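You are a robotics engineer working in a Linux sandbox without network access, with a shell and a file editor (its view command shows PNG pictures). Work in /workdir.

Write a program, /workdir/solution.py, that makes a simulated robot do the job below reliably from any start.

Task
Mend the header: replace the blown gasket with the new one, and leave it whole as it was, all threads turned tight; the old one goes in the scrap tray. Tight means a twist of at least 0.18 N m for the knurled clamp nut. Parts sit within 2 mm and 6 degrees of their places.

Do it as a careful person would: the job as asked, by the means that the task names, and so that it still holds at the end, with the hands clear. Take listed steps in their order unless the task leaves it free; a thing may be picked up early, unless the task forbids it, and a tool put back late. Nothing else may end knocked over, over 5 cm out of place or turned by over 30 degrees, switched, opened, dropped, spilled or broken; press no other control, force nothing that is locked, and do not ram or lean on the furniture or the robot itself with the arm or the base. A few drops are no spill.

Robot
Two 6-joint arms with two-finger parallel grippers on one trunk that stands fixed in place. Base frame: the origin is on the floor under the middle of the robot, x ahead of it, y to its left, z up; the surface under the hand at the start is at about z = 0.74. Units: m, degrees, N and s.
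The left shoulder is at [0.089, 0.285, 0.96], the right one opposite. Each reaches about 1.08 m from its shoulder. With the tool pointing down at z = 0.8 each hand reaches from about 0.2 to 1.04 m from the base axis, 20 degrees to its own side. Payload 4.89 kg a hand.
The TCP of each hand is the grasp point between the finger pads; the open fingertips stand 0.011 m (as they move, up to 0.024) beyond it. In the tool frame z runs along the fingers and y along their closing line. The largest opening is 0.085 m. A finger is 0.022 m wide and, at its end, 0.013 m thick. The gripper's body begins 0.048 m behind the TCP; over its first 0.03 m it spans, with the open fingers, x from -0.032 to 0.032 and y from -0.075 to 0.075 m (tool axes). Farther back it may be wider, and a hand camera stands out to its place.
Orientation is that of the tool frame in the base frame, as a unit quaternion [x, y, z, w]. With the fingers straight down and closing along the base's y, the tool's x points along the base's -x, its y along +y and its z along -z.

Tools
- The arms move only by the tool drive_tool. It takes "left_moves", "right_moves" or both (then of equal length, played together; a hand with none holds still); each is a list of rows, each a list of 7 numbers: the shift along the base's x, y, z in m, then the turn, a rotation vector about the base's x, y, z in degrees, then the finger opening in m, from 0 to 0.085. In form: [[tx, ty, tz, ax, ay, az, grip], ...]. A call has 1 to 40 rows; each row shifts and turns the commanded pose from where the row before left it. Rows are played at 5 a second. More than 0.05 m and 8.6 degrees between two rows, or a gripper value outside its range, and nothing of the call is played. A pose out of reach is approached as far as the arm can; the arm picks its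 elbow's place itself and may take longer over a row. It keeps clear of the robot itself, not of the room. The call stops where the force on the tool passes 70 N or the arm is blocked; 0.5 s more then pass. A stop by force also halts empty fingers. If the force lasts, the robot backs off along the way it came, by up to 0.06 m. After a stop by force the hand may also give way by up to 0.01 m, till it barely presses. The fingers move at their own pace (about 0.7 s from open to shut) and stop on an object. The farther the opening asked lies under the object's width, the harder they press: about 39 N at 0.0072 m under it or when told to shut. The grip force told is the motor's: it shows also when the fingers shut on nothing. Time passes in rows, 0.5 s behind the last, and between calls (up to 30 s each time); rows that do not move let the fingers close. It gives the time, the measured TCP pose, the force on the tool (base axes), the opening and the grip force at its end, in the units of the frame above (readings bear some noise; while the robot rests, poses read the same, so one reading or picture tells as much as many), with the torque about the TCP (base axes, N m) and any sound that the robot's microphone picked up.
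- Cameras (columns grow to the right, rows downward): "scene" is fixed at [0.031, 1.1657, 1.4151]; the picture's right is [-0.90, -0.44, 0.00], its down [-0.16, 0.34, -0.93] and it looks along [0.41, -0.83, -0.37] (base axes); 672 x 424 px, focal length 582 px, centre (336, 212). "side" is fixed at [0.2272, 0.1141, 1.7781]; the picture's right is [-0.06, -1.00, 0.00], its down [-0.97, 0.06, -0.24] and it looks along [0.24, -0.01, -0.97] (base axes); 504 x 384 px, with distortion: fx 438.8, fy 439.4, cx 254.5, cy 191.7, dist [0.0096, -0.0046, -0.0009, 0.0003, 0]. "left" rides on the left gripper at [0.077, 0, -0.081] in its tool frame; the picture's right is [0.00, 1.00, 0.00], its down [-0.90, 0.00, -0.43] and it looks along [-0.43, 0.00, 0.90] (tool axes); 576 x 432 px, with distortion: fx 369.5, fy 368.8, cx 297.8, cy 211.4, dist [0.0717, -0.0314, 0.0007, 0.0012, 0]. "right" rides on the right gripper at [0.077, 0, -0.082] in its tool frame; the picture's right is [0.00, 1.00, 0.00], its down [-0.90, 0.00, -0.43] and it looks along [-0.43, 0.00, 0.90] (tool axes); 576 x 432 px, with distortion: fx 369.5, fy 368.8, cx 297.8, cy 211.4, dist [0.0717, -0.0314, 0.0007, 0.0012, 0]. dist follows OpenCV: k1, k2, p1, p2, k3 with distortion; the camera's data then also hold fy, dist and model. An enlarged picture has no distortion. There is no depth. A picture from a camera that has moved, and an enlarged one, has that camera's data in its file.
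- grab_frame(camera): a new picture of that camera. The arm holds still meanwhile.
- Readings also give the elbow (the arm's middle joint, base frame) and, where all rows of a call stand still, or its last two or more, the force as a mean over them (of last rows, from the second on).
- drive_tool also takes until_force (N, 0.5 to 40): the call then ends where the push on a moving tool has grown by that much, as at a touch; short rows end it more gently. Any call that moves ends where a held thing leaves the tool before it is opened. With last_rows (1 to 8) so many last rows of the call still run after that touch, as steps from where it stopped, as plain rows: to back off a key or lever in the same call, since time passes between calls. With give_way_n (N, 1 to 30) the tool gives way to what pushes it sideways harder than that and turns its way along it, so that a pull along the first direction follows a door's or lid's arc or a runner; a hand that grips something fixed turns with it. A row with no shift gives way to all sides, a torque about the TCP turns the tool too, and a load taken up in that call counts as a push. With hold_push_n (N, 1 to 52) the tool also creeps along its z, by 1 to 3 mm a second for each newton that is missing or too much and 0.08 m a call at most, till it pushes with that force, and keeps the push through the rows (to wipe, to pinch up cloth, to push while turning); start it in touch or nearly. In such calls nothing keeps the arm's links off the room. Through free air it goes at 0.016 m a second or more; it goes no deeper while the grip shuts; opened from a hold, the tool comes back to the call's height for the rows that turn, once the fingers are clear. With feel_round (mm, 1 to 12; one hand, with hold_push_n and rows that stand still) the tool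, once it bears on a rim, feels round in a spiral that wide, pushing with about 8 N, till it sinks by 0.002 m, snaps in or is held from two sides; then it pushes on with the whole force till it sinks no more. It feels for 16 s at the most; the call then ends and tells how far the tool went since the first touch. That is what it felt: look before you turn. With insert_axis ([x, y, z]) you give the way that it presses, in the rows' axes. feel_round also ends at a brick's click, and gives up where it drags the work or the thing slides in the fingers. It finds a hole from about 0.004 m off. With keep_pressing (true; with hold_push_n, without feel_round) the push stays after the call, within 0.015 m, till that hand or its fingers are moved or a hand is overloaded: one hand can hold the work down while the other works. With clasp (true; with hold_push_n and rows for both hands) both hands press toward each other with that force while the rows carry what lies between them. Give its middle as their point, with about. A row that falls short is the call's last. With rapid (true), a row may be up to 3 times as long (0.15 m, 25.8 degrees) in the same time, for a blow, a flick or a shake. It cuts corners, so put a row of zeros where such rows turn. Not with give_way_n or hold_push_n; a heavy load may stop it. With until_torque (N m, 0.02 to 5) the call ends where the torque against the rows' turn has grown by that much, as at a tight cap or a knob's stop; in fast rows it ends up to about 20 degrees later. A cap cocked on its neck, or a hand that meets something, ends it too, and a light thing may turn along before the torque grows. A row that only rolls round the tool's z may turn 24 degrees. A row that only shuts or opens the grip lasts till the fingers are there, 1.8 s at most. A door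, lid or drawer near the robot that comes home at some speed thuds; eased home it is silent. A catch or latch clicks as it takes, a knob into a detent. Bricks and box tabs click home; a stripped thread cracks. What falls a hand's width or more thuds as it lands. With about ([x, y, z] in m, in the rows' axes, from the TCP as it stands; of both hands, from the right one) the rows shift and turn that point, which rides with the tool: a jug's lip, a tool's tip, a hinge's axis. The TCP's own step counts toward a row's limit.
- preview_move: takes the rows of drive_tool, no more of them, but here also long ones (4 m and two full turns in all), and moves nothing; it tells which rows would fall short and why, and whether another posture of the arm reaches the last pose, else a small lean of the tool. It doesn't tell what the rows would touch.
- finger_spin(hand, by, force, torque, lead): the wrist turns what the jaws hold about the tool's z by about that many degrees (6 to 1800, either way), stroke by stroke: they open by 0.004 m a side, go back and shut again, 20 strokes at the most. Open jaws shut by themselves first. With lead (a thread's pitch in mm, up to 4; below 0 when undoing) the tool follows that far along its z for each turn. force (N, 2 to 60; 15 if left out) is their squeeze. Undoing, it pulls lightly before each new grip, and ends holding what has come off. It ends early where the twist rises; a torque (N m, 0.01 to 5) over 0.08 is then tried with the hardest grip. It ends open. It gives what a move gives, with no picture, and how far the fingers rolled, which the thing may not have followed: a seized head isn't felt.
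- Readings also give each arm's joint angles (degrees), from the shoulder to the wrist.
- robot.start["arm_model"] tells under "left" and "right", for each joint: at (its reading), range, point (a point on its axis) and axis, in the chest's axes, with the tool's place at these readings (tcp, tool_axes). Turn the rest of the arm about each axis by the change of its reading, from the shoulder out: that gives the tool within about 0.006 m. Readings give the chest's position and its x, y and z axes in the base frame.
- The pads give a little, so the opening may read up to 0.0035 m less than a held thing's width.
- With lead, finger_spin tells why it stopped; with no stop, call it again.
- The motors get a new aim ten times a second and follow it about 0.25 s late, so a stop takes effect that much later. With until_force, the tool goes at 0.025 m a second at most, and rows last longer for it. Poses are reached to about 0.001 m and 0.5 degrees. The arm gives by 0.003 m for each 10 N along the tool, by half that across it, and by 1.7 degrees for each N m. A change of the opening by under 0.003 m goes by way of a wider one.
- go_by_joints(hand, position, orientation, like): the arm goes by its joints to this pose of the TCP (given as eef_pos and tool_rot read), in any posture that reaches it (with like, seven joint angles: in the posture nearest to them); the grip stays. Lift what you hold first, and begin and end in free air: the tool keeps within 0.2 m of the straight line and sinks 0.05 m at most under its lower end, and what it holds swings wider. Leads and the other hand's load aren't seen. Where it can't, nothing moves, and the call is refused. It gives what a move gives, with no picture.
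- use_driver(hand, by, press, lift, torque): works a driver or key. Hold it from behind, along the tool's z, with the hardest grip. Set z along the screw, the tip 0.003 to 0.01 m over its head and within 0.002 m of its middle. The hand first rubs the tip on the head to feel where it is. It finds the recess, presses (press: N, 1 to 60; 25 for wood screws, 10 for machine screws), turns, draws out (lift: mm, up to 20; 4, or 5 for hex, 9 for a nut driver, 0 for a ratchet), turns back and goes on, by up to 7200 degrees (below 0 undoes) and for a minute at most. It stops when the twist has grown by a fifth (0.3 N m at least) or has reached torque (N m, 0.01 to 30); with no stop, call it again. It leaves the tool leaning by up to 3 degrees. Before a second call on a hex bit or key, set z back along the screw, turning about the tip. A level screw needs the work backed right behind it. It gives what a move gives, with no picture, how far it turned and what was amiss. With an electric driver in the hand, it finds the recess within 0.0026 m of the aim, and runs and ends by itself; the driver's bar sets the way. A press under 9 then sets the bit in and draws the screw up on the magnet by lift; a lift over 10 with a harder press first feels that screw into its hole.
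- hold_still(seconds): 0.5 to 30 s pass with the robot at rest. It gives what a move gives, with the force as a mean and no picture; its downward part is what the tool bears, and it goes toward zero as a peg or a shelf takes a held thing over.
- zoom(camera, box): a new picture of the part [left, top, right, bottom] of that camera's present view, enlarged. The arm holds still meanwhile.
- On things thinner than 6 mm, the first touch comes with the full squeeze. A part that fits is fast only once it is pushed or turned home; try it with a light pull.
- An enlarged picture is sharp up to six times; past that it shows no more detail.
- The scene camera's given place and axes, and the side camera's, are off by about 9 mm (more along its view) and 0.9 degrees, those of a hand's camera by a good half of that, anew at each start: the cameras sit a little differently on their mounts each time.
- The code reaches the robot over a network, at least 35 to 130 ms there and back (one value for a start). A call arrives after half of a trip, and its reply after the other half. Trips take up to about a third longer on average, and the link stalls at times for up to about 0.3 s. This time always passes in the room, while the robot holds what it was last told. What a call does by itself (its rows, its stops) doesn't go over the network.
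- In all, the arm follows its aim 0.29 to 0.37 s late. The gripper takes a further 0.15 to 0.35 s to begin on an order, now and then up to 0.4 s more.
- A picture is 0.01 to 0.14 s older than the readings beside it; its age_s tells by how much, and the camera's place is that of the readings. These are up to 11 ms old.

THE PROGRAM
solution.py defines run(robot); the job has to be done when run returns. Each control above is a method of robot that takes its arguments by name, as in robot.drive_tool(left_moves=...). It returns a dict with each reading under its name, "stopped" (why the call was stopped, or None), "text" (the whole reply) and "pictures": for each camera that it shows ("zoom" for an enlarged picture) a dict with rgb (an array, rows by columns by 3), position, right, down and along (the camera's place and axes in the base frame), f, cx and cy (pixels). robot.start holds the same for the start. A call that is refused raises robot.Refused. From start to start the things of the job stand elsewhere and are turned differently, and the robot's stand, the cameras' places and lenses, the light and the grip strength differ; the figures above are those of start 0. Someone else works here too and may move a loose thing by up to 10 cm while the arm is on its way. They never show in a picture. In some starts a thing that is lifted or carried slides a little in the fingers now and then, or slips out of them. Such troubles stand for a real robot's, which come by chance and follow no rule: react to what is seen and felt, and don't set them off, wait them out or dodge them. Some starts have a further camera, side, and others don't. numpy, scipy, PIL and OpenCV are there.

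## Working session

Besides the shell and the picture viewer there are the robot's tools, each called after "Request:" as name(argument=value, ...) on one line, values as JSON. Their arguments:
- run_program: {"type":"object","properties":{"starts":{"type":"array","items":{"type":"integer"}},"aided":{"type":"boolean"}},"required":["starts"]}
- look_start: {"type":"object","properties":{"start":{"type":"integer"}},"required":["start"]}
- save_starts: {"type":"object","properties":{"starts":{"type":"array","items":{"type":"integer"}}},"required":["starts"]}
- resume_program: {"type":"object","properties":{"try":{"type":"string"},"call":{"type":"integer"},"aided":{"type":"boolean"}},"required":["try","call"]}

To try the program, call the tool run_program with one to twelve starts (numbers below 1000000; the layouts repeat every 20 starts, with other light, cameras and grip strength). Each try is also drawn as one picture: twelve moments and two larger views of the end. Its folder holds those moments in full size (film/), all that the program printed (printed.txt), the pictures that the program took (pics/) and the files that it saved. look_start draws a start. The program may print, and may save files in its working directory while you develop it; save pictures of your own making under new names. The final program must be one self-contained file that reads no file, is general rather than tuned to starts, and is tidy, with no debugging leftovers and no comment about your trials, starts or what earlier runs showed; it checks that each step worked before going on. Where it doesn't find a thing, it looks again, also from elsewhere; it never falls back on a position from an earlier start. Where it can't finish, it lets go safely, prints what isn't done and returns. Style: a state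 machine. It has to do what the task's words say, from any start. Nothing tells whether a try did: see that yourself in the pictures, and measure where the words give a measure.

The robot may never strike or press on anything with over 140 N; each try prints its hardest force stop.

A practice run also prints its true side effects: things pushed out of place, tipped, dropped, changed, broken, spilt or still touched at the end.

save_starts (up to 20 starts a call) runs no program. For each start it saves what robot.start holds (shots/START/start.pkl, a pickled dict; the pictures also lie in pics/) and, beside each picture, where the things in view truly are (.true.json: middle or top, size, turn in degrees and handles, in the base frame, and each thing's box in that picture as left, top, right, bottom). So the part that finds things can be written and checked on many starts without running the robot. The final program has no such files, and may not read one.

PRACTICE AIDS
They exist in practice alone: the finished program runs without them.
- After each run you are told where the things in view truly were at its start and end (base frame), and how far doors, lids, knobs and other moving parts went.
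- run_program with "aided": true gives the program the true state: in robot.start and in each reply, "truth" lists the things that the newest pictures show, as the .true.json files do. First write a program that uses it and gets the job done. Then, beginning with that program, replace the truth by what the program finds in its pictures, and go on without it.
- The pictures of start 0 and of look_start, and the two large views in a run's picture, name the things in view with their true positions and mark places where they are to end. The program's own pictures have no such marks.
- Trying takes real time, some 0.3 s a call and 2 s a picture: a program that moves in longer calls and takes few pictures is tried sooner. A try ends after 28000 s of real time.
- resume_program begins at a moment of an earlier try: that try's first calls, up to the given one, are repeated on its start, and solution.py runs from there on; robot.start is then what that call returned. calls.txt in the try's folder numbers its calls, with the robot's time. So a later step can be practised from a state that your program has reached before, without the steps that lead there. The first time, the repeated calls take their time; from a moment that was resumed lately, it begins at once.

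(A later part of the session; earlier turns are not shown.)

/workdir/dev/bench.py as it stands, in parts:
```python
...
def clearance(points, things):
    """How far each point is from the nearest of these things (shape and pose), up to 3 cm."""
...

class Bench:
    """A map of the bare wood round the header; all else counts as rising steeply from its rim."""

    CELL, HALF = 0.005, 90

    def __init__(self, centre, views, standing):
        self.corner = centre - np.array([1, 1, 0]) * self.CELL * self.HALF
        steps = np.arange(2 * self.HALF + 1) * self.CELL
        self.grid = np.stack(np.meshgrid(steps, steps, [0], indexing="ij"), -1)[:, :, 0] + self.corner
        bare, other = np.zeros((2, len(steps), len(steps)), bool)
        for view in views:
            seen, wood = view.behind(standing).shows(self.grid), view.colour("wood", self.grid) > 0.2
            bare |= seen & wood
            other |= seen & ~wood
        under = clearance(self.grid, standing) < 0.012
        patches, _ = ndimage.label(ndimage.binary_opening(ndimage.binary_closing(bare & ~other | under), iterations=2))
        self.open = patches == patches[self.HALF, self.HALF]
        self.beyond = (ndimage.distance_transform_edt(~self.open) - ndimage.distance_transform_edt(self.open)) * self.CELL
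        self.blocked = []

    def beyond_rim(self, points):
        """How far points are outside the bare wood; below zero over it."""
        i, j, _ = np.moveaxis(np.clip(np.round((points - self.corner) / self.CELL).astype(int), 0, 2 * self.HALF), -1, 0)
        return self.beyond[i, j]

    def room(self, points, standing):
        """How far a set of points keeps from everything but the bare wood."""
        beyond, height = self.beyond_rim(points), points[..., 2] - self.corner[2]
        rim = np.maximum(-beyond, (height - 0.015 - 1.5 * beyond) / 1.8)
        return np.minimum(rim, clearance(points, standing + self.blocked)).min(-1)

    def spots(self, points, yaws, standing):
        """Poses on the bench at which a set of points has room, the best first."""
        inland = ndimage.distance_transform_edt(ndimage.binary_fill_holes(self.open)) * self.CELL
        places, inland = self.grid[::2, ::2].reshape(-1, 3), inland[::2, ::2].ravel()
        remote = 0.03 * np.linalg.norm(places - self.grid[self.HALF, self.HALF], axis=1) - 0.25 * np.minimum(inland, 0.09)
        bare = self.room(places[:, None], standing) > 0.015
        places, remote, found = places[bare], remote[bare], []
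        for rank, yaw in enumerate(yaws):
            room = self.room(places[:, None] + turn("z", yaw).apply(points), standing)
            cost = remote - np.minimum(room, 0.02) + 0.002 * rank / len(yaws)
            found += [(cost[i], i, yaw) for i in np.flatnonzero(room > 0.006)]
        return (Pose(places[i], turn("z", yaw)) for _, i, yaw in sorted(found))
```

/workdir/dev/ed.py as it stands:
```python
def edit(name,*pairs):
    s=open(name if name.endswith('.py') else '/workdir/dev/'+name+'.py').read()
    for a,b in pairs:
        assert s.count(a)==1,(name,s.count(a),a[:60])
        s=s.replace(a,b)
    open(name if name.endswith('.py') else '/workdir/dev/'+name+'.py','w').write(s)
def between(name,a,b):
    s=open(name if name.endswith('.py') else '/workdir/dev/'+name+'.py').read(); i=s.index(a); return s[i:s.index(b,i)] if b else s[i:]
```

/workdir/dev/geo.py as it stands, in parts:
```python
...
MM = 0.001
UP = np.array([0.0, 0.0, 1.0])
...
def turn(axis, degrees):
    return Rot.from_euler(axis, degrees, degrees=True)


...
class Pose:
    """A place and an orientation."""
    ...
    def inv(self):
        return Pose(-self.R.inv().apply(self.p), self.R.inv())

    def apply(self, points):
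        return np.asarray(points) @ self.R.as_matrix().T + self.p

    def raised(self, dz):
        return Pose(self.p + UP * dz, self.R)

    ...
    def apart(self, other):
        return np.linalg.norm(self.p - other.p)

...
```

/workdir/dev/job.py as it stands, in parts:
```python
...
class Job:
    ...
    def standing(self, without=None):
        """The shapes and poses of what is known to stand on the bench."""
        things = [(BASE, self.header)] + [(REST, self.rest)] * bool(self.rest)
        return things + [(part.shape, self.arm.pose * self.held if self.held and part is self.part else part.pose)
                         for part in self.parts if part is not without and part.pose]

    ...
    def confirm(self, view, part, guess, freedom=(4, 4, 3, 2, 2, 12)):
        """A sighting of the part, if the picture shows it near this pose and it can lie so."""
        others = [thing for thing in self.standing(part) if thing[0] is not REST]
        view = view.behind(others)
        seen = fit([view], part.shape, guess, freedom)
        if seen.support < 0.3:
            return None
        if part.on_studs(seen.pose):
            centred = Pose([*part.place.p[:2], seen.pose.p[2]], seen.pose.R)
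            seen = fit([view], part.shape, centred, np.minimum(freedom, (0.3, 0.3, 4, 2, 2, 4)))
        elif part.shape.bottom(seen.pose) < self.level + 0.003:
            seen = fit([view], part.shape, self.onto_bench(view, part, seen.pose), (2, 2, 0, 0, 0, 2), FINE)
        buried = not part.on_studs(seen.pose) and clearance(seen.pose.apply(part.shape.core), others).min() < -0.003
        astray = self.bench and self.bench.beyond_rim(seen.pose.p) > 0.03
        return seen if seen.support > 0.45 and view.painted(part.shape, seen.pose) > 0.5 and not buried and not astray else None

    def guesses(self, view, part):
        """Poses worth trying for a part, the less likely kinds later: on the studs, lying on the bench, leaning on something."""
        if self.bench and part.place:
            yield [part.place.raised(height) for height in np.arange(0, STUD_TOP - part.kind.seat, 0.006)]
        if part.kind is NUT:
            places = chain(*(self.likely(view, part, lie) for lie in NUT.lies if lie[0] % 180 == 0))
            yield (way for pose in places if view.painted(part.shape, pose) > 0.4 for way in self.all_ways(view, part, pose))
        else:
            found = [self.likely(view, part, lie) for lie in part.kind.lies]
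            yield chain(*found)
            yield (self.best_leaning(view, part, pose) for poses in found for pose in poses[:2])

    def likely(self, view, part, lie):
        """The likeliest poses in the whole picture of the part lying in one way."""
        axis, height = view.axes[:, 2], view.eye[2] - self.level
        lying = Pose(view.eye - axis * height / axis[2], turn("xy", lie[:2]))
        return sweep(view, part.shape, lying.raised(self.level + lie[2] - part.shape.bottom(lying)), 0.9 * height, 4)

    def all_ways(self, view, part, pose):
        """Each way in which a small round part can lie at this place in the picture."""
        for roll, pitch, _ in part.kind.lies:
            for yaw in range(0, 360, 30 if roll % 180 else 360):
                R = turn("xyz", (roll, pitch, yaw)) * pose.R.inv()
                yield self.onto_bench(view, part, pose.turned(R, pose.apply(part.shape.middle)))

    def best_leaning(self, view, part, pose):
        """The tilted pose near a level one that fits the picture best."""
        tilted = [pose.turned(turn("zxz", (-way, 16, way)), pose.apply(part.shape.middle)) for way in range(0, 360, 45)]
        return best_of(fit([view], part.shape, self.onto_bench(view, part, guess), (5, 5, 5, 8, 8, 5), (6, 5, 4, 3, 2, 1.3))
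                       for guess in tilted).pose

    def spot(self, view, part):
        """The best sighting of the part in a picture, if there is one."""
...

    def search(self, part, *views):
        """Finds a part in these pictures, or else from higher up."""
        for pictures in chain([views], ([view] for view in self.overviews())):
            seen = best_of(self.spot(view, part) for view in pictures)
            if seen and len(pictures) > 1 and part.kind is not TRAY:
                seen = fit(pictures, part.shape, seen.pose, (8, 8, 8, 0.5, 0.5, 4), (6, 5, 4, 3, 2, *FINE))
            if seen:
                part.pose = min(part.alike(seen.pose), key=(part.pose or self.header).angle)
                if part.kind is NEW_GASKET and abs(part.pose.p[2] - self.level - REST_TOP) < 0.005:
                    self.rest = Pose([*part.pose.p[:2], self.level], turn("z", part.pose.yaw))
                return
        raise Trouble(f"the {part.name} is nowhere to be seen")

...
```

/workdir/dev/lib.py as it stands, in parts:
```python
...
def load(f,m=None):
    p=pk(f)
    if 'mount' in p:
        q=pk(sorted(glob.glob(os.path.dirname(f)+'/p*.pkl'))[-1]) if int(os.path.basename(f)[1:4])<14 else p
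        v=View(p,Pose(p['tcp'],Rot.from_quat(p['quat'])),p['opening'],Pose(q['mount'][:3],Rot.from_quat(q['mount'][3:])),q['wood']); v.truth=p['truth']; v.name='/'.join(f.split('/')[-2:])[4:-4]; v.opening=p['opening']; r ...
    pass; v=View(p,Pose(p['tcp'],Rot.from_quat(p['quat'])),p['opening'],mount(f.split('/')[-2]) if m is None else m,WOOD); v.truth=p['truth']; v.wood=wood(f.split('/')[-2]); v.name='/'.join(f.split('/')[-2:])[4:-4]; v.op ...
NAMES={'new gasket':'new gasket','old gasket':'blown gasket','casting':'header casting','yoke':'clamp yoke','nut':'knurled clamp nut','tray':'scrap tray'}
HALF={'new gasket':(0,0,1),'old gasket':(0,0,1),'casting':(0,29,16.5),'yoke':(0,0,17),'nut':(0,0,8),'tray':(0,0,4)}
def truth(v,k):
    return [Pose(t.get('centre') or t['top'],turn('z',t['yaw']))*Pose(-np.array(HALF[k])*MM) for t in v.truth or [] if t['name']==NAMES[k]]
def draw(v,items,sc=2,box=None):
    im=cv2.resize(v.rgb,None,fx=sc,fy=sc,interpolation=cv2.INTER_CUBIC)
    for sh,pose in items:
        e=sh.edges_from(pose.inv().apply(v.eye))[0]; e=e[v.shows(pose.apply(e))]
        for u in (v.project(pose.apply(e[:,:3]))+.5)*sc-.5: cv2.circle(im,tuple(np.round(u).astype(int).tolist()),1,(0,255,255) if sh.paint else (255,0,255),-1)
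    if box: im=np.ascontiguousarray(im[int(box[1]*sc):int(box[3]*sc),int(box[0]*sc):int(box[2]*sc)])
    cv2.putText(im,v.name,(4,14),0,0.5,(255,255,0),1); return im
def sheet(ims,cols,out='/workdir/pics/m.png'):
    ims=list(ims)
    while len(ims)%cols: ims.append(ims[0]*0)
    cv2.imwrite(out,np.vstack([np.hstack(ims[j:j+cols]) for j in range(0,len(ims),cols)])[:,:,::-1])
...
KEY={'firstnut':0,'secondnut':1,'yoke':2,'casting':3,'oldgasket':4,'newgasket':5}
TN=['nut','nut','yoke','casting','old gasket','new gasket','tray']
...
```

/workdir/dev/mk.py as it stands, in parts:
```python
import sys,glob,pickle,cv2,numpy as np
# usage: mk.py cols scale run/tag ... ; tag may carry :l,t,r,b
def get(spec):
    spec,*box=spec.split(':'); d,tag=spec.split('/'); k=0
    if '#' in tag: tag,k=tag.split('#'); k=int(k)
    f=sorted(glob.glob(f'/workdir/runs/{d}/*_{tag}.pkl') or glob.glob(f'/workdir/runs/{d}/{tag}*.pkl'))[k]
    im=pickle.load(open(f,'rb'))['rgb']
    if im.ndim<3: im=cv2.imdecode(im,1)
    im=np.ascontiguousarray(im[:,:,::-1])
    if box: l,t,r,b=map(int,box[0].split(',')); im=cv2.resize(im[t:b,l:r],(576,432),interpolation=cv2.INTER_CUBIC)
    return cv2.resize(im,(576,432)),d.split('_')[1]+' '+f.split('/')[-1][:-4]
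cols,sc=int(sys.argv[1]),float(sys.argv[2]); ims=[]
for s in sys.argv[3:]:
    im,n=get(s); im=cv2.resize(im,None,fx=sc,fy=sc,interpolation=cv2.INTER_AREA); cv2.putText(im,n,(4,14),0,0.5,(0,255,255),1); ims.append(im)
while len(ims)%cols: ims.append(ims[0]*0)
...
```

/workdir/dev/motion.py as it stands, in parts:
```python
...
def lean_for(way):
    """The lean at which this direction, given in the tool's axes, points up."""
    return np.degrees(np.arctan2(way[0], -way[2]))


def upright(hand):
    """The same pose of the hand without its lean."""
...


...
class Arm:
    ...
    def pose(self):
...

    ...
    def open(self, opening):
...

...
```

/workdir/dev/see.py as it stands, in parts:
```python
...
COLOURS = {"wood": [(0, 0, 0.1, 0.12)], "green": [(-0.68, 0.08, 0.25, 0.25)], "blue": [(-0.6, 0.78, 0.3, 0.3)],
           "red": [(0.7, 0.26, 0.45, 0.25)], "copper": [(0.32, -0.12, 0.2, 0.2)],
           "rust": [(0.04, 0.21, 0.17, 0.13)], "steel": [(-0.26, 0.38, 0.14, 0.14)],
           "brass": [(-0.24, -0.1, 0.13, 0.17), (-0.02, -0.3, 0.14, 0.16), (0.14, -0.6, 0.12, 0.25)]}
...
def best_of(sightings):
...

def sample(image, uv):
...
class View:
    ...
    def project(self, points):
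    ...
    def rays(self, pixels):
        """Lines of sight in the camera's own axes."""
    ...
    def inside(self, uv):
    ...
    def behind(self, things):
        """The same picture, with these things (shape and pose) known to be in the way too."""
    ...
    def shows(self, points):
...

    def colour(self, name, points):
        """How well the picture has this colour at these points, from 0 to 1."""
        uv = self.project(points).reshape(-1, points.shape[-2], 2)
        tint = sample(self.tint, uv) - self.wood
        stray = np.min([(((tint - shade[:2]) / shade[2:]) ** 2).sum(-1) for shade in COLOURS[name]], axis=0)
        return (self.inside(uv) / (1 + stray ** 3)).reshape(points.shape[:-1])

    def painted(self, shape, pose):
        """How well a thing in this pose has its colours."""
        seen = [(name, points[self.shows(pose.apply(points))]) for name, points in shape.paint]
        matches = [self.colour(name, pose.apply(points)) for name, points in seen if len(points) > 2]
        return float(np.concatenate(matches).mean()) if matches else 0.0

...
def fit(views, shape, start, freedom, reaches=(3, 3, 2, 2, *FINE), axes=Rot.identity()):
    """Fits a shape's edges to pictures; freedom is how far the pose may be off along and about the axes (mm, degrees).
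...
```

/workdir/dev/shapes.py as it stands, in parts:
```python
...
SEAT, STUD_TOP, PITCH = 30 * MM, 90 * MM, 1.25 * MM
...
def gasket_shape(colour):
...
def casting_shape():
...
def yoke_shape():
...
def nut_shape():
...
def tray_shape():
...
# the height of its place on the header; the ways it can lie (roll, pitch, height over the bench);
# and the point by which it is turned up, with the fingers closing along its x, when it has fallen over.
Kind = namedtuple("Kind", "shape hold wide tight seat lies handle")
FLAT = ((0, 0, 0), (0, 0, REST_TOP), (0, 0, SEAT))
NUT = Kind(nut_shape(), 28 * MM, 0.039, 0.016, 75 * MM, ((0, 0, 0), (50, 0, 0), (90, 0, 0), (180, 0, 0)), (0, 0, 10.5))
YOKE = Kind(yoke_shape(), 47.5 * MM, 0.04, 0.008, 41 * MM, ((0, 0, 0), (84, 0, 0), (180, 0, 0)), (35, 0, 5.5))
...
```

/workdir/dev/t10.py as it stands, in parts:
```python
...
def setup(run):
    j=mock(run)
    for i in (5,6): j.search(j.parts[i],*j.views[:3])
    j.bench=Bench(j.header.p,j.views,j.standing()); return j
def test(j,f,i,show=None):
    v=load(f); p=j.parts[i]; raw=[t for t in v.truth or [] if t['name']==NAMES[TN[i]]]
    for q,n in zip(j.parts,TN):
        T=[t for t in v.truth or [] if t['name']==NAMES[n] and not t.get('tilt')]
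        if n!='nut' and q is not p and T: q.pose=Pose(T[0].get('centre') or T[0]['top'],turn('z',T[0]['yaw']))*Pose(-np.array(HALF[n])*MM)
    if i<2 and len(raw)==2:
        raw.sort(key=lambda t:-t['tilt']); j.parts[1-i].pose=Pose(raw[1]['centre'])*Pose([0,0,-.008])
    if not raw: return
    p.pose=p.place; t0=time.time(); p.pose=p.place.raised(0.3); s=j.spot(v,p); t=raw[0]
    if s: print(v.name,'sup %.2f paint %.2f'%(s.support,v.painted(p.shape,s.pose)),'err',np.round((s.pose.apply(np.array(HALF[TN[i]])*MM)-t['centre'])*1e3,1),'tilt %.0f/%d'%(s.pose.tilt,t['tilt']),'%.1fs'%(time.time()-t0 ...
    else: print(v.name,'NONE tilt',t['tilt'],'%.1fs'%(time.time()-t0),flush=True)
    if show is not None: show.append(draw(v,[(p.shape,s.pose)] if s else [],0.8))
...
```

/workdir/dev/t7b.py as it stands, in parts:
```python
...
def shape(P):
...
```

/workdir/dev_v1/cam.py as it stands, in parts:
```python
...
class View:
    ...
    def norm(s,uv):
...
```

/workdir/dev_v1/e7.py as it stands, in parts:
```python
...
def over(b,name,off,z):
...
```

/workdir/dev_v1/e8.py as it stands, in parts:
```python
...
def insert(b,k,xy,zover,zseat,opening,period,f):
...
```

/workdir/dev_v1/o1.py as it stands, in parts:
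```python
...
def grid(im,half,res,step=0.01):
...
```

```bash
cd /workdir/dev; python3 mk.py 3 0.8 024_start26/p039 024_start26/p041 024_start36/p033 024_start36/p035 024_start18/p029 024_start18/p030; ls ../runs/024_start18/*.pkl | tail -8 | xargs -n1 basename | tr '\n' ' '; sed -n '/^394/,$p' ../runs/024_start18/trace.txt | cut -c1-170 | head -30
```

```text
p027_grasp_secondnut.pkl p028_lift_secondnut.pkl p029_find_secondnut.pkl p030_find_secondnut.pkl p031_find_secondnut.pkl p032_find_secondnut.pkl p033_grasp_secondnut.pkl p034_lift_secondnut.pkl 394 #152   pic p029_find_secondnut
394 #152     fit 0.67 paint 0.96 [296.9 256.  755.4] tilt 178
394 #152     fit 0.68 paint 0.96 [296.9 256.  755.4] tilt 178
394 #152     fit 0.48 paint 0.99 [297.  254.5 738.3] tilt 0
394 #152     fit 0.72 paint 0.96 [297.  256.5 754.4] tilt 180
394 #152     fit 0.69 paint 0.95 [297.  256.1 755.1] tilt 180
394 #152   search second nut at [296.9 256.  755.4] yaw 120.1 tilt 178.5 err [ 0.   0.1 -0.6] 0.1 tilt 180
394 #152 GRASP second nut the bench at [296.9 256.  755.4] yaw 120.1 tilt 178.5 err [ 0.   0.1 -0.6] 0.1 tilt 180
403 #154 FIND second nut the bench at [296.9 256.  755.4] yaw 120.1 tilt 178.5 err [ 0.   0.1 -0.6] 0.1 tilt 180
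407 #157   pic p030_find_secondnut
407 #157     fit 0.79 paint 0.96 [296.9 256.5 754.9] tilt 179
407 #157     fit 0.79 paint 0.96 [297.1 256.3 755.4] tilt 179
407 #157   search second nut at [297.1 256.3 755.4] yaw 120.0 tilt 178.5 err [ 0.2  0.5 -0.6] 0.0 tilt 180
407 #157 GRASP second nut the bench at [297.1 256.3 755.4] yaw 120.0 tilt 178.5 err [ 0.2  0.5 -0.6] 0.0 tilt 180
413 #159 FIND second nut the bench at [297.1 256.3 755.4] yaw 120.0 tilt 178.5 err [ 0.2  0.5 -0.6] 0.0 tilt 180
418 #162   pic p031_find_secondnut
418 #162     fit 0.74 paint 0.93 [297.  256.4 754.8] tilt 179
418 #162     fit 0.73 paint 0.93 [296.8 256.2 755.4] tilt 179
418 #162   search second nut at [296.8 256.2 755.4] yaw 120.3 tilt 178.6 err [-0.1  0.3 -0.6] 0.3 tilt 180
418 #162 GRASP second nut the bench at [296.8 256.2 755.4] yaw 120.3 tilt 178.6 err [-0.1  0.3 -0.6] 0.3 tilt 180
424 #164 FIND second nut the bench at [296.8 256.2 755.4] yaw 120.3 tilt 178.6 err [-0.1  0.3 -0.6] 0.3 tilt 180
429 #166 BACK_OFF second nut the bench at [296.8 256.2 755.4] yaw 120.3 tilt 178.6 err [-0.1  0.3 -0.6] 0.3 tilt 180
431 #167 FIND second nut the bench at [296.8 256.2 755.4] yaw 120.3 tilt 178.6 err [-0.1  0.3 -0.6] 0.3 tilt 180
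436 #169   pic p032_find_secondnut
436 #169     fit 0.74 paint 0.58 [297.1 256.4 755.4] tilt 179
436 #169     fit 0.75 paint 0.58 [297.1 256.4 755.3] tilt 179
436 #169   search second nut at [297.1 256.4 755.3] yaw 120.2 tilt 179.1 err [ 0.1  0.5 -0.7] 0.2 tilt 180
436 #169 GRASP second nut the bench at [297.1 256.4 755.3] yaw 120.2 tilt 179.1 err [ 0.1  0.5 -0.7] 0.2 tilt 180
443 #174   pic p033_grasp_secondnut
443 #174     fit 0.87 paint 0.75 [297.3 256.8 755.2] tilt 179
```

View /workdir/pics/m.png

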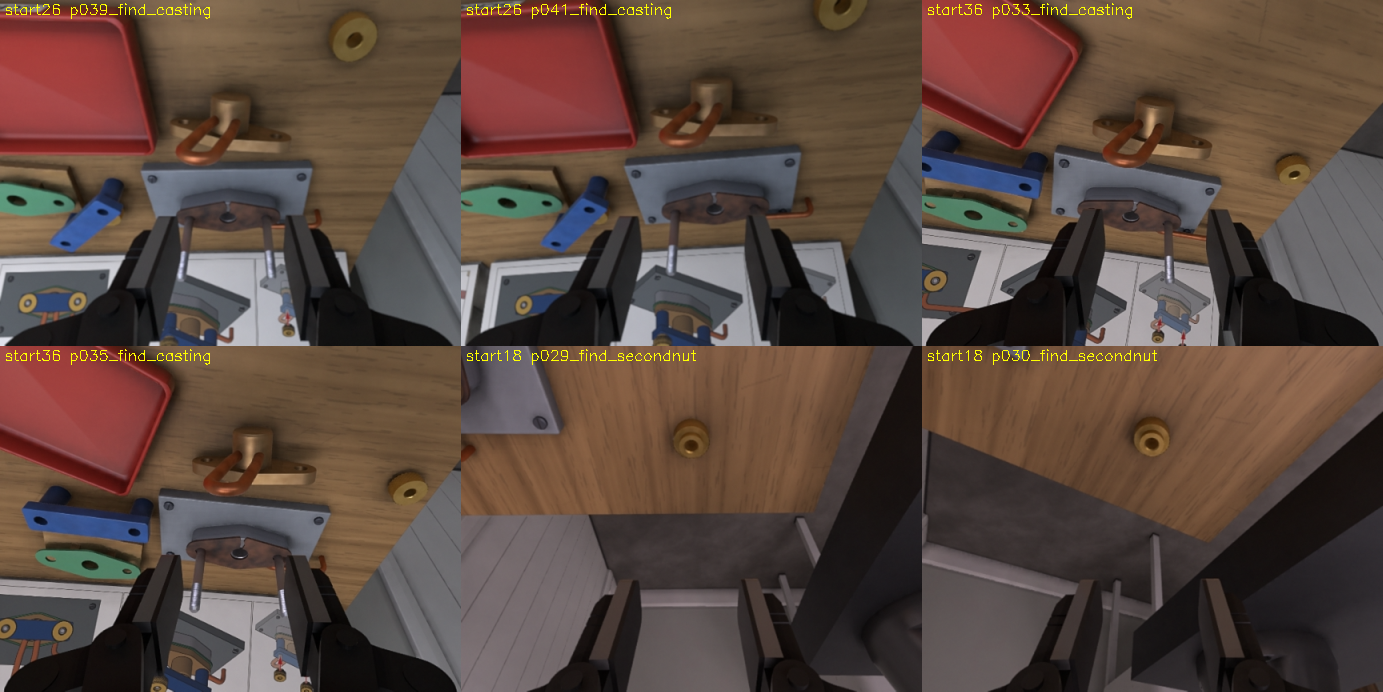

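```bash
cd /workdir/dev; python3 - <<'E'
import json,numpy as np
from lib import *
L=json.load(open('../runs/024_start18/log.json'))
for l in L:
    if 150<=l['n']<=172:
        P=Pose(l['pos'],Rot.from_quat(l['quat'])); print(l['n'],l['t'],l['state'],l['pos'],'yaw %.0f lean %.0f'%((upright(P).yaw),lean_for(P.R.inv().apply(UP))),l['F'],l['stopped'])
E
sed -n 152,166p ../runs/024_start18/calls.txt | cut -c1-260
python3 - <<'E'
import sys; sys.path.insert(0,'/workdir/dev')
from t10 import *
j=setup('024_start26'); v=load(glob.glob('/workdir/runs/024_start26/p041*')[0]); p=j.parts[3]
for q,n in zip(j.parts,TN):
    T=[t for t in v.truth or [] if t['name']==NAMES[n] and not t.get('tilt')]
    if q is not p and T: q.pose=Pose(T[0].get('centre') or T[0]['top'],turn('z',T[0]['yaw']))*Pose(-np.array(HALF[n])*MM)
s=j.spot(load(glob.glob('/workdir/runs/024_start26/p040*')[0]),p); print(s.support)
r=fit([v],p.shape,s.pose,(4,4,3,2,2,12)); print(r.support,v.painted(p.shape,r.pose),r.pose.apart(s.pose))
pts=r.pose.apply(p.shape.paint[0][1]); print(np.round(sample(v.tint,v.project(pts)[None])[0]-v.wood,2)[::4])
sheet([draw(v,[(p.shape,r.pose)],3,(140,60,400,240))],1)
E
```

```text
150 392.2 turn_up [0.2965, 0.2511, 0.8939] yaw -90 lean -18 [0.2, 0.3, -0.6] None
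151 394.1 find [0.2964, 0.2511, 0.8939] yaw -90 lean -18 [0.6, 0.4, 0.0] None
153 399.7 grasp [0.2967, 0.2507, 0.8105] yaw -90 lean -18 [-0.1, -0.2, 0.0] None
154 402.6 grasp [0.297, 0.2507, 0.7713] yaw -90 lean -18 [0.9, -0.1, 0.7] None
155 405.5 find [0.2964, 0.251, 0.8951] yaw -90 lean -18 [0.5, -0.1, -0.6] None
156 407.3 find [0.2992, 0.2516, 0.8952] yaw -60 lean -18 [-0.1, -0.2, 0.3] None
158 409.8 grasp [0.3001, 0.2511, 0.8098] yaw -60 lean -18 [0.0, 0.1, 0.0] None
159 412.7 grasp [0.2994, 0.2522, 0.7715] yaw -60 lean -18 [0.8, 0.0, 1.4] None
160 415.6 find [0.2985, 0.2515, 0.8955] yaw -60 lean -18 [0.5, 0.6, 0.2] None
161 418.3 find [0.2945, 0.252, 0.8948] yaw -120 lean -18 [0.9, 0.3, -0.3] None
163 420.9 grasp [0.2948, 0.2518, 0.8107] yaw -120 lean -18 [0.1, 0.9, -0.1] None
164 423.8 grasp [0.2949, 0.2516, 0.7716] yaw -120 lean -18 [0.3, -1.4, 0.0] None
165 426.7 find [0.294, 0.2524, 0.8951] yaw -120 lean -18 [-0.7, -0.7, -0.8] None
166 429.2 find [0.2959, 0.2548, 0.8951] yaw 179 lean -18 [0.6, -0.6, -0.2] None
167 430.6 back_off [0.2957, 0.2543, 0.9253] yaw 179 lean -18 [-0.1, -0.2, -0.3] None
168 436.1 find [0.3033, 0.2583, 0.8883] yaw 30 lean -18 [-0.4, 0.1, 0.7] None
170 438.8 grasp [0.3022, 0.2591, 0.8059] yaw 30 lean -18 [1.2, 0.4, 0.3] None
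171 441.6 grasp [0.3018, 0.2578, 0.7659] yaw 30 lean -18 [-0.3, -0.1, -0.3] None
172 442.5 grasp [0.3018, 0.2578, 0.766] yaw 30 lean -18 [-0.5, -0.1, 0.5] None
152 394.2 s grab_frame
153 399.7 s drive_tool
154 402.6 s drive_tool
155 405.5 s drive_tool
156 407.3 s drive_tool
157 407.4 s grab_frame
158 409.8 s drive_tool
159 412.7 s drive_tool
160 415.6 s drive_tool
161 418.3 s drive_tool
162 418.4 s grab_frame
163 420.9 s drive_tool
164 423.8 s drive_tool
165 426.7 s drive_tool
166 429.2 s drive_tool
0.6068989858515077
0.5689362223049143 0.36136367827971544 0.000780439247399673
[[ 0.48 -0.29]
 [ 0.34 -0.15]
 [ 0.21 -0.01]
 [ 0.32 -0.15]
 [ 0.43 -0.38]
 [ 0.46 -0.39]
 [ 0.48 -0.37]
 [ 0.43 -0.33]
 [ 0.49 -0.42]
 [ 0.44 -0.35]
 [ 0.48 -0.45]
 [ 0.45 -0.36]]
```

View /workdir/pics/m.png

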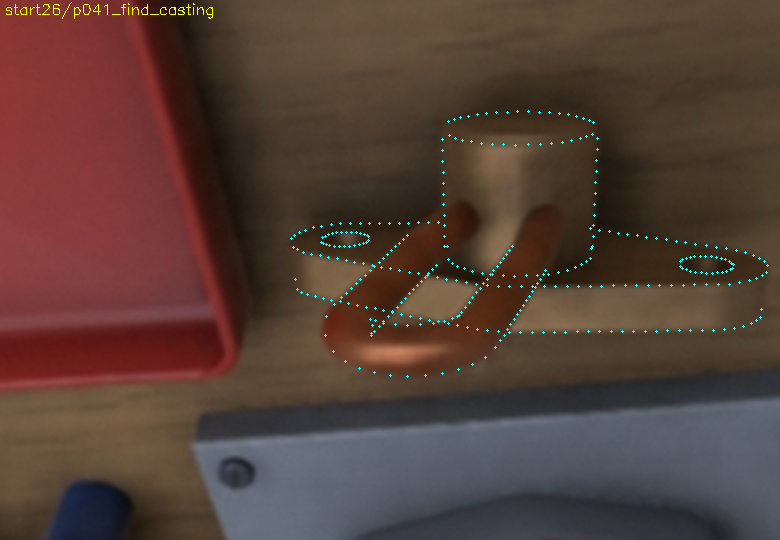

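```bash
cd /workdir/dev; python3 - <<'E'
import json,numpy as np
from lib import *
L=json.load(open('../runs/024_start18/log.json'))
for l in L:
    if 108<=l['n']<=151:
        P=Pose(l['pos'],Rot.from_quat(l['quat'])); print(l['n'],l['t'],l['state'],l['pos'],'yaw %.0f lean %.0f'%((upright(P).yaw),lean_for(P.R.inv().apply(UP))),l['F'],l['op'],(l['stopped'] or '')[-150:])
E
```

```text
108 292.9 turn_up [0.2965, 0.25, 0.8225] yaw -90 lean -18 [0.4, -0.3, -0.3] 0.0337 
109 294.2 recover [0.2966, 0.25, 0.8225] yaw -90 lean -18 [-0.4, -0.1, -0.3] 0.0387 
110 295.9 recover [0.2973, 0.2506, 0.8938] yaw -90 lean -18 [-0.2, 0.3, 0.3] 0.0387 
111 296.8 recover [0.2972, 0.2506, 0.8937] yaw -90 lean -18 [0.2, 0.2, 0.3] 0.0387 
113 301.8 find [0.3017, 0.2533, 0.8925] yaw -90 lean -18 [-0.5, 0.2, -0.1] 0.0387 
115 304.4 grasp [0.301, 0.2525, 0.8093] yaw -90 lean -18 [0.0, 0.1, 0.3] 0.0387 
116 307.3 grasp [0.3016, 0.2525, 0.769] yaw -90 lean -18 [-0.6, -0.8, 0.1] 0.0387 
117 308.1 grasp [0.3005, 0.2529, 0.7692] yaw -90 lean -18 [-0.6, 0.1, -0.5] 0.0387 
118 309.0 grasp [0.3014, 0.2523, 0.7691] yaw -90 lean -18 [-0.8, 0.7, -0.1] 0.0387 
119 309.9 grasp [0.3018, 0.2533, 0.7691] yaw -90 lean -18 [0.0, 0.1, 0.8] 0.0387 
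121 311.0 grasp [0.3008, 0.254, 0.768] yaw -90 lean -18 [0.2, -0.6, 0.2] 0.0387 
122 311.9 grasp [0.3014, 0.2523, 0.7691] yaw -90 lean -18 [0.4, 0.5, 0.0] 0.0387 
123 313.4 grasp [0.3014, 0.2523, 0.7691] yaw -90 lean -18 [-0.9, 0.0, -0.2] 0.0256 
124 319.0 lift [0.3005, 0.252, 0.8941] yaw -90 lean -18 [0.7, -0.7, -0.7] 0.0256 
125 319.9 lift [0.3005, 0.252, 0.894] yaw -90 lean -18 [-0.3, 0.4, -0.4] 0.0256 
127 334.7 turn_up [0.2972, 0.2506, 0.8945] yaw -90 lean -0 [0.8, 0.2, 0.3] 0.0256 
128 336.4 turn_up [0.2966, 0.2497, 0.8939] yaw -90 lean -18 [-0.1, 0.0, 0.4] 0.0256 
129 337.9 turn_up [0.2966, 0.2508, 0.8249] yaw -90 lean -18 [-0.1, -0.5, -0.2] 0.0256 
130 341.0 turn_up [0.2969, 0.2499, 0.78] yaw -90 lean -18 [0.5, 0.0, -0.3] 0.0256 
131 343.3 turn_up [0.2967, 0.2498, 0.7696] yaw -90 lean -18 [0.1, 0.6, -0.8] 0.0256 
132 344.6 turn_up [0.2968, 0.2498, 0.7696] yaw -90 lean -18 [0.1, -0.9, 0.2] 0.0396 
133 346.9 turn_up [0.2961, 0.2515, 0.8933] yaw -90 lean -18 [0.3, -0.5, 0.8] 0.0396 
134 349.1 find [0.2967, 0.2509, 0.893] yaw -91 lean -18 [-0.5, -0.3, 0.0] 0.0396 
136 352.2 grasp [0.2965, 0.2488, 0.81] yaw -91 lean -18 [0.0, -0.3, 0.5] 0.0396 
137 355.1 grasp [0.2963, 0.2506, 0.7705] yaw -91 lean -18 [0.5, 0.4, -0.2] 0.0396 
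139 356.2 grasp [0.2974, 0.25, 0.7707] yaw -91 lean -18 [0.4, 0.3, 0.3] 0.0396 
140 358.3 grasp [0.2974, 0.25, 0.7707] yaw -91 lean -18 [-0.1, 0.4, 0.2] 0.0254 
141 364.0 lift [0.2979, 0.2496, 0.8951] yaw -91 lean -18 [0.0, 0.3, -0.3] 0.0254 
142 364.9 lift [0.2978, 0.2495, 0.895] yaw -91 lean -18 [0.3, -0.1, -0.9] 0.0254 
144 380.1 turn_up [0.2976, 0.2499, 0.8946] yaw -90 lean -0 [-0.8, 0.6, -0.8] 0.0254 
145 381.8 turn_up [0.2977, 0.2505, 0.896] yaw -90 lean -18 [0.1, 0.7, -0.5] 0.0254 
146 383.2 turn_up [0.2961, 0.2504, 0.8283] yaw -90 lean -18 [0.1, 0.3, -0.4] 0.0254 
147 386.3 turn_up [0.2963, 0.2508, 0.7833] yaw -90 lean -18 [0.0, 0.8, -0.9] 0.0254 
148 388.6 turn_up [0.2966, 0.2511, 0.7719] yaw -90 lean -18 [-0.3, -0.2, -0.9] 0.0254 
149 389.9 turn_up [0.2966, 0.2512, 0.772] yaw -90 lean -18 [0.1, 0.0, 0.2] 0.0391 
150 392.2 turn_up [0.2965, 0.2511, 0.8939] yaw -90 lean -18 [0.2, 0.3, -0.6] 0.0391 
151 394.1 find [0.2964, 0.2511, 0.8939] yaw -90 lean -18 [0.6, 0.4, 0.0] 0.0391 
```

```bash
cd /workdir/dev; cp -r ../dev ../dev_v2 2>/dev/null; python3 - <<'E'
from ed import *
edit('see',
('''"red": [(0.7, 0.26, 0.45, 0.25)], "copper": [(0.32, -0.12, 0.2, 0.2)],''',
 '''"red": [(0.7, 0.26, 0.45, 0.25)], "copper": [(0.32, -0.12, 0.2, 0.2), (0.48, -0.38, 0.18, 0.2)],'''),
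(between('see','    def colour(self, name, points):','    def painted('),
'''    def tinted(self, name, tint):
        """How well tints match a colour, from 0 to 1."""
        stray = np.min([(((tint - self.wood - shade[:2]) / shade[2:]) ** 2).sum(-1) for shade in COLOURS[name]], axis=0)
        return 1 / (1 + stray ** 3)

    def colour(self, name, points):
        """How well the picture has this colour at these points."""
        uv = self.project(points).reshape(-1, points.shape[-2], 2)
        return (self.inside(uv) * self.tinted(name, sample(self.tint, uv))).reshape(points.shape[:-1])

    def patches(self, name, pixels):
        """Lines of sight to the patches of a colour that have about this radius, the fullest first."""
        match = ndimage.gaussian_filter(self.tinted(name, self.tint), 0.7 * pixels, mode="constant")
        peaks = np.argwhere((match == ndimage.maximum_filter(match, int(2 * pixels))) & (match > 0.04))
        peaks = peaks[np.argsort(-match[tuple(peaks.T)])]
        return [self.axes @ self.rays(peak[::-1])[0] for peak in peaks]

'''))
edit('job',
(between('job','    def guesses(self, view, part):','    def likely('),
'''    def guesses(self, view, part):
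        """Poses worth trying for a part, the likelier kinds first: where it was, on the studs, lying on the bench."""
        if part.pose:
            yield [part.pose]
        if self.bench and part.place:
            yield [part.place.raised(height) for height in np.arange(0, STUD_TOP - part.kind.seat, 0.006)]
        if part.kind is NUT:
            places = chain(*(self.likely(view, part, lie) for lie in NUT.lies if lie[0] % 180 == 0))
            yield (way for pose in places if view.painted(part.shape, pose) > 0.4 for way in self.all_ways(view, part, pose))
        else:
            yield chain(*(self.likely(view, part, lie) for lie in part.kind.lies))

'''),
(between('job','    def best_leaning(','    def search('),
'''    def askew(self, view, part):
        """Poses that fit the picture's patches of the part's colour, in any orientation and on top of other things too."""
        (colour, paint), = part.shape.paint
        centre, others = paint.mean(0), self.standing(part)
        turns = [R for R in Rot.random(80 if part.kind is NUT else 1200, 0) if part.kind.handles or R.apply(UP)[2] > 0.2]
        pixels = np.linalg.norm(paint - centre, axis=1).max() * view.lens[0, 0] / (view.eye[2] - self.level)
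        lines = [view.eye + np.outer(self.level + np.arange(0.01, 0.1, 0.02) - view.eye[2], sight / sight[2])
                 for sight in view.patches(colour, pixels)]
        lines = [line[(self.bench.inland(line) > 0) & (clearance(line, others) > 0)] for line in lines]
        view = view.behind(others)
        for line in islice((line for line in lines if len(line)), 4):
            for point in line[(line[:, 2] < self.level + 0.04) | (clearance(line, others) < 0.025)]:
                poses = (Pose(point - R.apply(centre), R) for R in turns)
                found = [fit([view], part.shape, pose, (6, 6, 8, 14, 14, 14), (6, 4, 2.5, 1.5))
                         for pose in poses if view.painted(part.shape, pose) > 0.5]
                for seen in sorted(found, key=lambda seen: -seen.support)[:4]:
                    yield fit([view], part.shape, seen.pose, (5, 5, 8, 10, 10, 10)).pose

    def spot(self, view, part):
        """The best sighting of the part in a picture, if there is one."""
        best = None
        for guesses in self.guesses(view, part):
            seen = best_of(self.confirm(view, part, guess) for guess in guesses)
            if seen and (not best or seen.support > best.support + 0.05):
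                best = seen
            if best and best.support > 0.7:
                break
        return best

'''),
('''        astray = self.bench and self.bench.beyond_rim(seen.pose.p) > 0.03
''','''        astray = self.bench and not self.bench.inland(seen.pose.apply(part.shape.core)).any()
'''))
edit('shapes',
('''# and the point by which it is turned up, with the fingers closing along its x, when it has fallen over.
Kind = namedtuple("Kind", "shape hold wide tight seat lies handle")
''','''# and other places to grip it by, when it has fallen (point, and the axis along which the fingers close).
Kind = namedtuple("Kind", "shape hold wide tight seat lies handles")
'''),
(between('shapes','NUT = Kind(',None),
'''NUT = Kind(nut_shape(), 28 * MM, 0.039, 0.008, 75 * MM, ((0, 0, 0), (50, 0, 0), (90, 0, 0), (180, 0, 0)),
           (((0, 0, 10.5), 0), ((0, 0, 8), 2)))
YOKE = Kind(yoke_shape(), 47.5 * MM, 0.04, 0.001, 41 * MM, ((0, 0, 0), (84, 0, 0), (180, 0, 0)),
            (((35, 0, 5.5), 0), ((-35, 0, 5.5), 0), ((0, 0, 29), 1), ((33, 0, 29), 1), ((0, 0, 29), 2)))
CASTING = Kind(casting_shape(), 47.5 * MM, 0.042, 0.014, 32 * MM, ((0, 0, 0), (104, -14, 0), (104, 14, 0), (180, 0, 0)),
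               (((0, 32, 18), 0), ((0, 0, 25), 0)))
OLD_GASKET = Kind(gasket_shape("rust"), 15 * MM, 0.056, 0.036, SEAT, FLAT, ())
NEW_GASKET = Kind(gasket_shape("green"), 16 * MM, 0.056, 0.036, SEAT, FLAT, ())
TRAY = Kind(tray_shape(), None, None, None, None, FLAT[:1], ())
'''))
edit('bench',
(between('bench','class Bench:',None),
'''class Bench:
    """A map of the bare wood round the header; all else, but for the gap to the robot, counts as rising steeply from its rim."""

    CELL, HALF = 0.005, 90

    def __init__(self, centre, views, standing):
        self.centre, self.corner = centre, centre - np.array([1, 1, 0]) * self.CELL * self.HALF
        steps = np.arange(2 * self.HALF + 1) * self.CELL
        self.grid = np.stack(np.meshgrid(steps, steps, [0], indexing="ij"), -1)[:, :, 0] + self.corner
        bare, other = np.zeros((2, len(steps), len(steps)), bool)
        for view in views:
            seen, wood = view.behind(standing).shows(self.grid), view.colour("wood", self.grid) > 0.2
            bare |= seen & wood
            other |= seen & ~wood
        under = clearance(self.grid, standing) < 0.012
        patches, _ = ndimage.label(ndimage.binary_opening(ndimage.binary_closing(bare & ~other | under), iterations=2))
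        wood = patches == patches[self.HALF, self.HALF]
        free = wood.copy()
        free[:np.argmax(wood.sum(1) > wood.sum(1).max() / 2) + 1] = True
        self.from_rim = ndimage.distance_transform_edt(ndimage.binary_fill_holes(wood)) * self.CELL
        self.beyond = (ndimage.distance_transform_edt(~free) - ndimage.distance_transform_edt(free)) * self.CELL
        self.blocked = []

    def cells(self, points):
        return tuple(np.moveaxis(np.clip(np.round((points - self.corner) / self.CELL).astype(int), 0, 2 * self.HALF), -1, 0)[:2])

    def inland(self, points):
        """How far points are inside the rim of the bare wood."""
        return self.from_rim[self.cells(points)]

    def room(self, points, standing):
        """How far a set of points keeps from everything but the bare wood."""
        beyond, height = self.beyond[self.cells(points)], points[..., 2] - self.corner[2]
        rim = np.maximum(-beyond, (height - 0.015 - 1.5 * beyond) / 1.8)
        return np.minimum(rim, clearance(points, standing + self.blocked)).min(-1)

    def spots(self, thing, hand, yaws, standing):
        """Poses on the bench at which the points of a thing and of the hand have room, the best first."""
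        places = self.grid[::2, ::2].reshape(-1, 3)
        places = places[(self.inland(places) > 0.03) & (self.room(places[:, None], standing) > 0.015)]
        remote = 0.03 * np.linalg.norm(places - self.centre, axis=1) - 0.25 * np.minimum(self.inland(places), 0.09)
        found = []
        for rank, yaw in enumerate(yaws):
            points = places[:, None] + turn("z", yaw).apply(np.vstack([thing, hand]))
            room = np.minimum(self.room(points, standing), self.inland(points[:, :len(thing)]).min(1))
            cost = remote - np.minimum(room, 0.02) + 0.002 * rank / len(yaws)
            found += [(cost[i], i, yaw) for i in np.flatnonzero(room > 0.006)]
        return (Pose(places[i], turn("z", yaw)) for _, i, yaw in sorted(found))
'''))
E
cat > t14.py <<'E'
# lists pictures in which the part at work lies oddly (by the truth)
from lib import *
for run in sys.argv[1:]:
    out=[]; last=None
    for f in sorted(glob.glob(f'/workdir/runs/{run}/p*.pkl')):
        _,st,nm=os.path.basename(f)[:-4].split('_')
        if nm not in KEY or st not in('find','recover','grasp'): continue
        p=pickle.load(open(f,'rb')); i=KEY[nm]
        for t in p['truth'] or []:
            if t['name']==NAMES[TN[i]]:
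                c=np.array(t.get('centre') or t['top']); tl=t.get('tilt') or 0; z=c[2]-0.74
                odd=tl>3 and min(abs(tl-x) for x in (50,84,90,105,180))>3 or (tl>3 and z>(0.05 if i==3 else 0.02)) or (i<2 and 0.012<z and abs(z-0.083)>0.003)
                if odd: out.append('%s:%s z%.0f t%d'%(os.path.basename(f)[1:4],nm[:6],z*1e3,tl))
    print(run,' '.join(out))
E
python3 t14.py $(ls ../runs | grep -E '^02[34]')
```

```text
023_start18 013:firstn z90 t0 014:firstn z90 t0
023_start26 029:castin z31 t17 030:castin z31 t17 031:castin z31 t17 032:castin z31 t17 033:castin z31 t17 034:castin z31 t17 035:castin z31 t17 036:castin z31 t17 037:castin z31 t17 038:castin z31 t17 039:castin z31 t17 040:castin z31 t17 041:oldgas z35 t11 042:oldgas z35 t11 043:oldgas z34 t10 060:castin z26 t18 061:castin z26 t18 062:castin z26 t18 063:castin z26 t18 064:castin z25 t20 065:castin z25 t20 066:castin z25 t20 067:castin z25 t20 068:castin z25 t20 069:castin z25 t20 070:castin z25 t20 071:castin z25 t20 072:castin z25 t20 073:castin z25 t20 074:castin z25 t20 075:castin z25 t20 076:castin z25 t20 077:castin z25 t20 078:castin z25 t20 079:castin z25 t20 080:castin z25 t20 081:castin z25 t20 082:castin z25 t20 083:castin z25 t20 084:castin z25 t20 085:castin z25 t20 086:castin z25 t20 087:castin z25 t20 088:castin z25 t20 089:castin z25 t20 090:castin z25 t20 091:castin z25 t20 092:castin z25 t20 093:castin z25 t20 094:castin z25 t20 095:castin z25 t20 096:castin z25 t20 097:castin z25 t20 098:castin z25 t20 099:castin z25 t20 100:castin z25 t20 101:castin z25 t20 102:castin z25 t20 103:castin z25 t20 104:castin z25 t20
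023_start27 013:firstn z90 t0
023_start28 013:firstn z90 t0 014:firstn z90 t0 028:second z13 t90 029:second z13 t90 031:second z13 t90 032:second z13 t90 033:second z13 t90 034:second z13 t90 035:second z13 t90 036:second z13 t90 037:second z13 t90 038:second z13 t90 039:second z13 t90 040:second z13 t90 041:second z13 t90 042:second z13 t90 044:second z13 t90 045:second z13 t90 046:second z13 t90 047:second z13 t90 048:second z13 t90 049:second z13 t90 050:second z13 t90 051:second z13 t90 052:second z13 t90 053:second z13 t90 054:second z13 t90 055:second z13 t90 056:second z13 t90 057:second z13 t90 058:second z13 t90 059:second z13 t90 060:second z13 t90 061:second z13 t90 062:second z13 t90 063:second z13 t90 064:second z13 t90 065:second z13 t90 066:second z13 t90 067:second z13 t90 068:second z13 t90 069:second z13 t90 070:second z13 t90 071:second z13 t90 072:second z13 t90 073:second z13 t90 074:second z13 t90 075:second z13 t90 076:second z13 t90 077:second z13 t90 078:second z13 t90 079:second z13 t90 080:second z13 t90
023_start29 014:firstn z13 t90 015:firstn z13 t90 016:firstn z13 t90 017:firstn z13 t90 018:firstn z13 t90 019:firstn z13 t90 020:firstn z13 t90 021:firstn z13 t90 022:firstn z13 t90 023:firstn z13 t90 024:firstn z13 t90 025:firstn z13 t90 026:firstn z13 t90 027:firstn z13 t90 028:firstn z13 t90 030:firstn z13 t90 031:firstn z13 t90 032:firstn z13 t90 033:firstn z13 t90 034:firstn z13 t90 035:firstn z13 t90 036:firstn z13 t90 037:firstn z13 t90 038:firstn z13 t90 039:firstn z13 t90 040:firstn z13 t90 041:firstn z13 t90 043:firstn z13 t90 044:firstn z13 t90 046:firstn z13 t90 047:firstn z13 t90 049:firstn z13 t90 050:firstn z13 t90 051:firstn z13 t90 052:firstn z13 t90 053:firstn z13 t90 054:firstn z13 t90 056:firstn z13 t90 057:firstn z13 t90 058:firstn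 z13 t90 059:firstn z13 t90 060:firstn z13 t90 061:firstn z13 t90 062:firstn z13 t90 063:firstn z13 t90 064:firstn z13 t90 065:firstn z13 t90
023_start30 
024_start18 
024_start26 
024_start27 018:second z90 t0 019:second z90 t0 020:second z90 t0 021:second z90 t0 022:second z90 t0 023:second z90 t0 024:second z90 t0 025:second z90 t0 026:second z90 t0 027:second z90 t0 028:second z90 t0 029:second z90 t0 030:second z90 t0 031:second z90 t0 032:second z90 t0 033:second z90 t0 034:second z90 t0 035:second z90 t0 036:second z90 t0 037:second z90 t0 038:second z90 t0 039:second z90 t0 040:second z90 t0 041:second z90 t0 042:second z90 t0 043:second z90 t0
024_start28 043:newgas z7 t15 044:newgas z7 t15 045:newgas z7 t15 046:newgas z7 t15 047:newgas z7 t15 048:newgas z7 t15 049:newgas z7 t15 050:newgas z7 t15 051:newgas z7 t15 052:newgas z7 t15 053:newgas z7 t15 054:newgas z7 t15 055:newgas z7 t15 056:newgas z7 t15 057:newgas z7 t15 058:newgas z7 t15 059:newgas z7 t15 060:newgas z7 t15 061:newgas z7 t15 062:newgas z7 t15 063:newgas z7 t15 064:newgas z7 t15 065:newgas z7 t15 066:newgas z7 t15
024_start29 
024_start30 
024_start31 014:firstn z20 t0 015:firstn z20 t0 016:second z20 t0 018:second z-683 t33 018:second z20 t0 019:second z-683 t33 019:second z20 t0 020:second z-683 t33 020:second z20 t0 021:second z-683 t33 021:second z20 t0 022:second z-683 t33 022:second z20 t0 023:second z-683 t33 023:second z20 t0 024:second z-683 t33 024:second z20 t0 025:second z-683 t33 025:second z20 t0 026:second z-683 t33 026:second z20 t0 027:second z-683 t33 027:second z20 t0 028:second z-683 t33 028:second z20 t0 029:second z-683 t33 029:second z20 t0 030:second z-683 t33 030:second z20 t0 031:second z-683 t33 031:second z20 t0 032:second z-683 t33 032:second z20 t0 033:second z-683 t33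 033:second z20 t0 034:second z-683 t33 034:second z20 t0
024_start33 
024_start34 027:yoke z23 t83 028:yoke z23 t83 029:yoke z23 t83 030:yoke z23 t83 031:yoke z23 t84 032:yoke z23 t84 033:yoke z23 t84 034:yoke z23 t84 035:yoke z23 t83 036:yoke z23 t83
024_start35 
024_start36 
024_start37 022:second z13 t90 023:second z13 t90 025:second z13 t90 026:second z13 t90
```

```bash
cd /workdir/dev; python3 - <<'E'
from ed import *
edit('t10',
("s=j.spot(v,p); t=raw[0]","s=best_of(j.confirm(v,p,g) for g in j.askew(v,p)) if os.environ.get('ASKEW') else j.spot(v,p); t=raw[0]"),
("raw.sort(key=lambda t:-t['tilt'])","raw.sort(key=lambda t:-t['tilt']-(min(abs(t['centre'][2]-z) for z in (.748,.823))>.003))"),
("    for i in (5,6): j.search(j.parts[i],*j.views[:3])\n","    for i in (5,6): j.search(j.parts[i],*j.views[:3])\n    j.run_name=run\n"))
E
(ASKEW=1 python3 t10.py 023_start26:29,30,41,60,64,65 024_start28:43,44 024_start34:27,28 > /tmp/a.txt 2>&1; cp ../pics/m.png ../pics/m1.png) & sleep 20; ASKEW=1 python3 t10.py 023_start18:13 024_start27:18,19 024_start31:14,15 024_start35:14,15 023_start28:28 024_start26:41,36 024_start33:30 2>&1 | tail -20; wait; cat /tmp/a.txt
```

```text
Still running in the background as job /tmp/bash_jobs.1000/bc31452c3e84 (pid 6299).
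```

```bash
cat /tmp/a.txt; cat /tmp/bash_jobs.1000/bc31452c3e84/stdout; ps aux | grep t10 | head
```

```text
start26/p029_recover_casting NONE tilt 17 121.2s
start26/p030_recover_casting sup 0.50 paint 0.84 err [ 5.   3.2 20.2] tilt 99/17 107.1s
start26/p041_find_oldgasket sup 0.62 paint 0.96 err [-0.2 -0.9 -3.1] tilt 10/11 38.2s
start26/p060_find_casting sup 0.61 paint 0.79 err [85.6 29.3 24. ] tilt 104/18 187.6s
agent     6332  0.0  0.0   4320  2616 ?        S    14:32   0:00 grep t10
```

```bash
kill -- -$(cat /tmp/bash_jobs.1000/bc31452c3e84/pid); cd /workdir/dev; python3 mk.py 3 0.8 023_start26/p029 023_start26/p030 023_start26/p060 023_start26/p064 024_start28/p043 024_start34/p027; python3 - <<'E'
import sys; sys.path.insert(0,'/workdir/dev')
from t10 import *
import cProfile,pstats
j=setup('023_start26'); v=load(glob.glob('/workdir/runs/023_start26/p030*')[0]); p=j.parts[3]; v=v.behind(j.standing(p)); g=truth(v,'casting')[0]
def f():
    for i in range(20): fit([v],p.shape,g,(6,6,8,14,14,14),(6,4,2.5,1.5)); v.painted(p.shape,g)
cProfile.run('f()','/tmp/pr'); pstats.Stats('/tmp/pr').sort_stats('cumtime').print_stats(14)
E
```

```text
Mon Dec 21 14:32:51 2026    /tmp/pr

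         114004 function calls in 1.681 seconds

   Ordered by: cumulative time
   List reduced from 130 to 14 due to restriction <14>

   ncalls  tottime  percall  cumtime  percall filename:lineno(function)
        1    0.000    0.000    1.681    1.681 {built-in method builtins.exec}
        1    0.000    0.000    1.681    1.681 <string>:1(<module>)
        1    0.001    0.001    1.681    1.681 <stdin>:5(f)
       20    0.049    0.002    1.577    0.079 <string>:454(fit)
       80    0.074    0.001    1.258    0.016 <string>:402(match_edges)
      100    0.004    0.000    0.926    0.009 <string>:366(shows)
      100    0.007    0.000    0.886    0.009 <string>:317(hidden)
      980    0.016    0.000    0.870    0.001 <string>:161(hides)
     2740    0.596    0.000    0.812    0.000 <string>:125(hides)
     7740    0.249    0.000    0.249    0.000 {method 'reduce' of 'numpy.ufunc' objects}
      840    0.143    0.000    0.230    0.000 <string>:342(project)
       80    0.015    0.000    0.154    0.002 <string>:152(edges_from)
     2740    0.006    0.000    0.109    0.000 {method 'max' of 'numpy.ndarray' objects}
```

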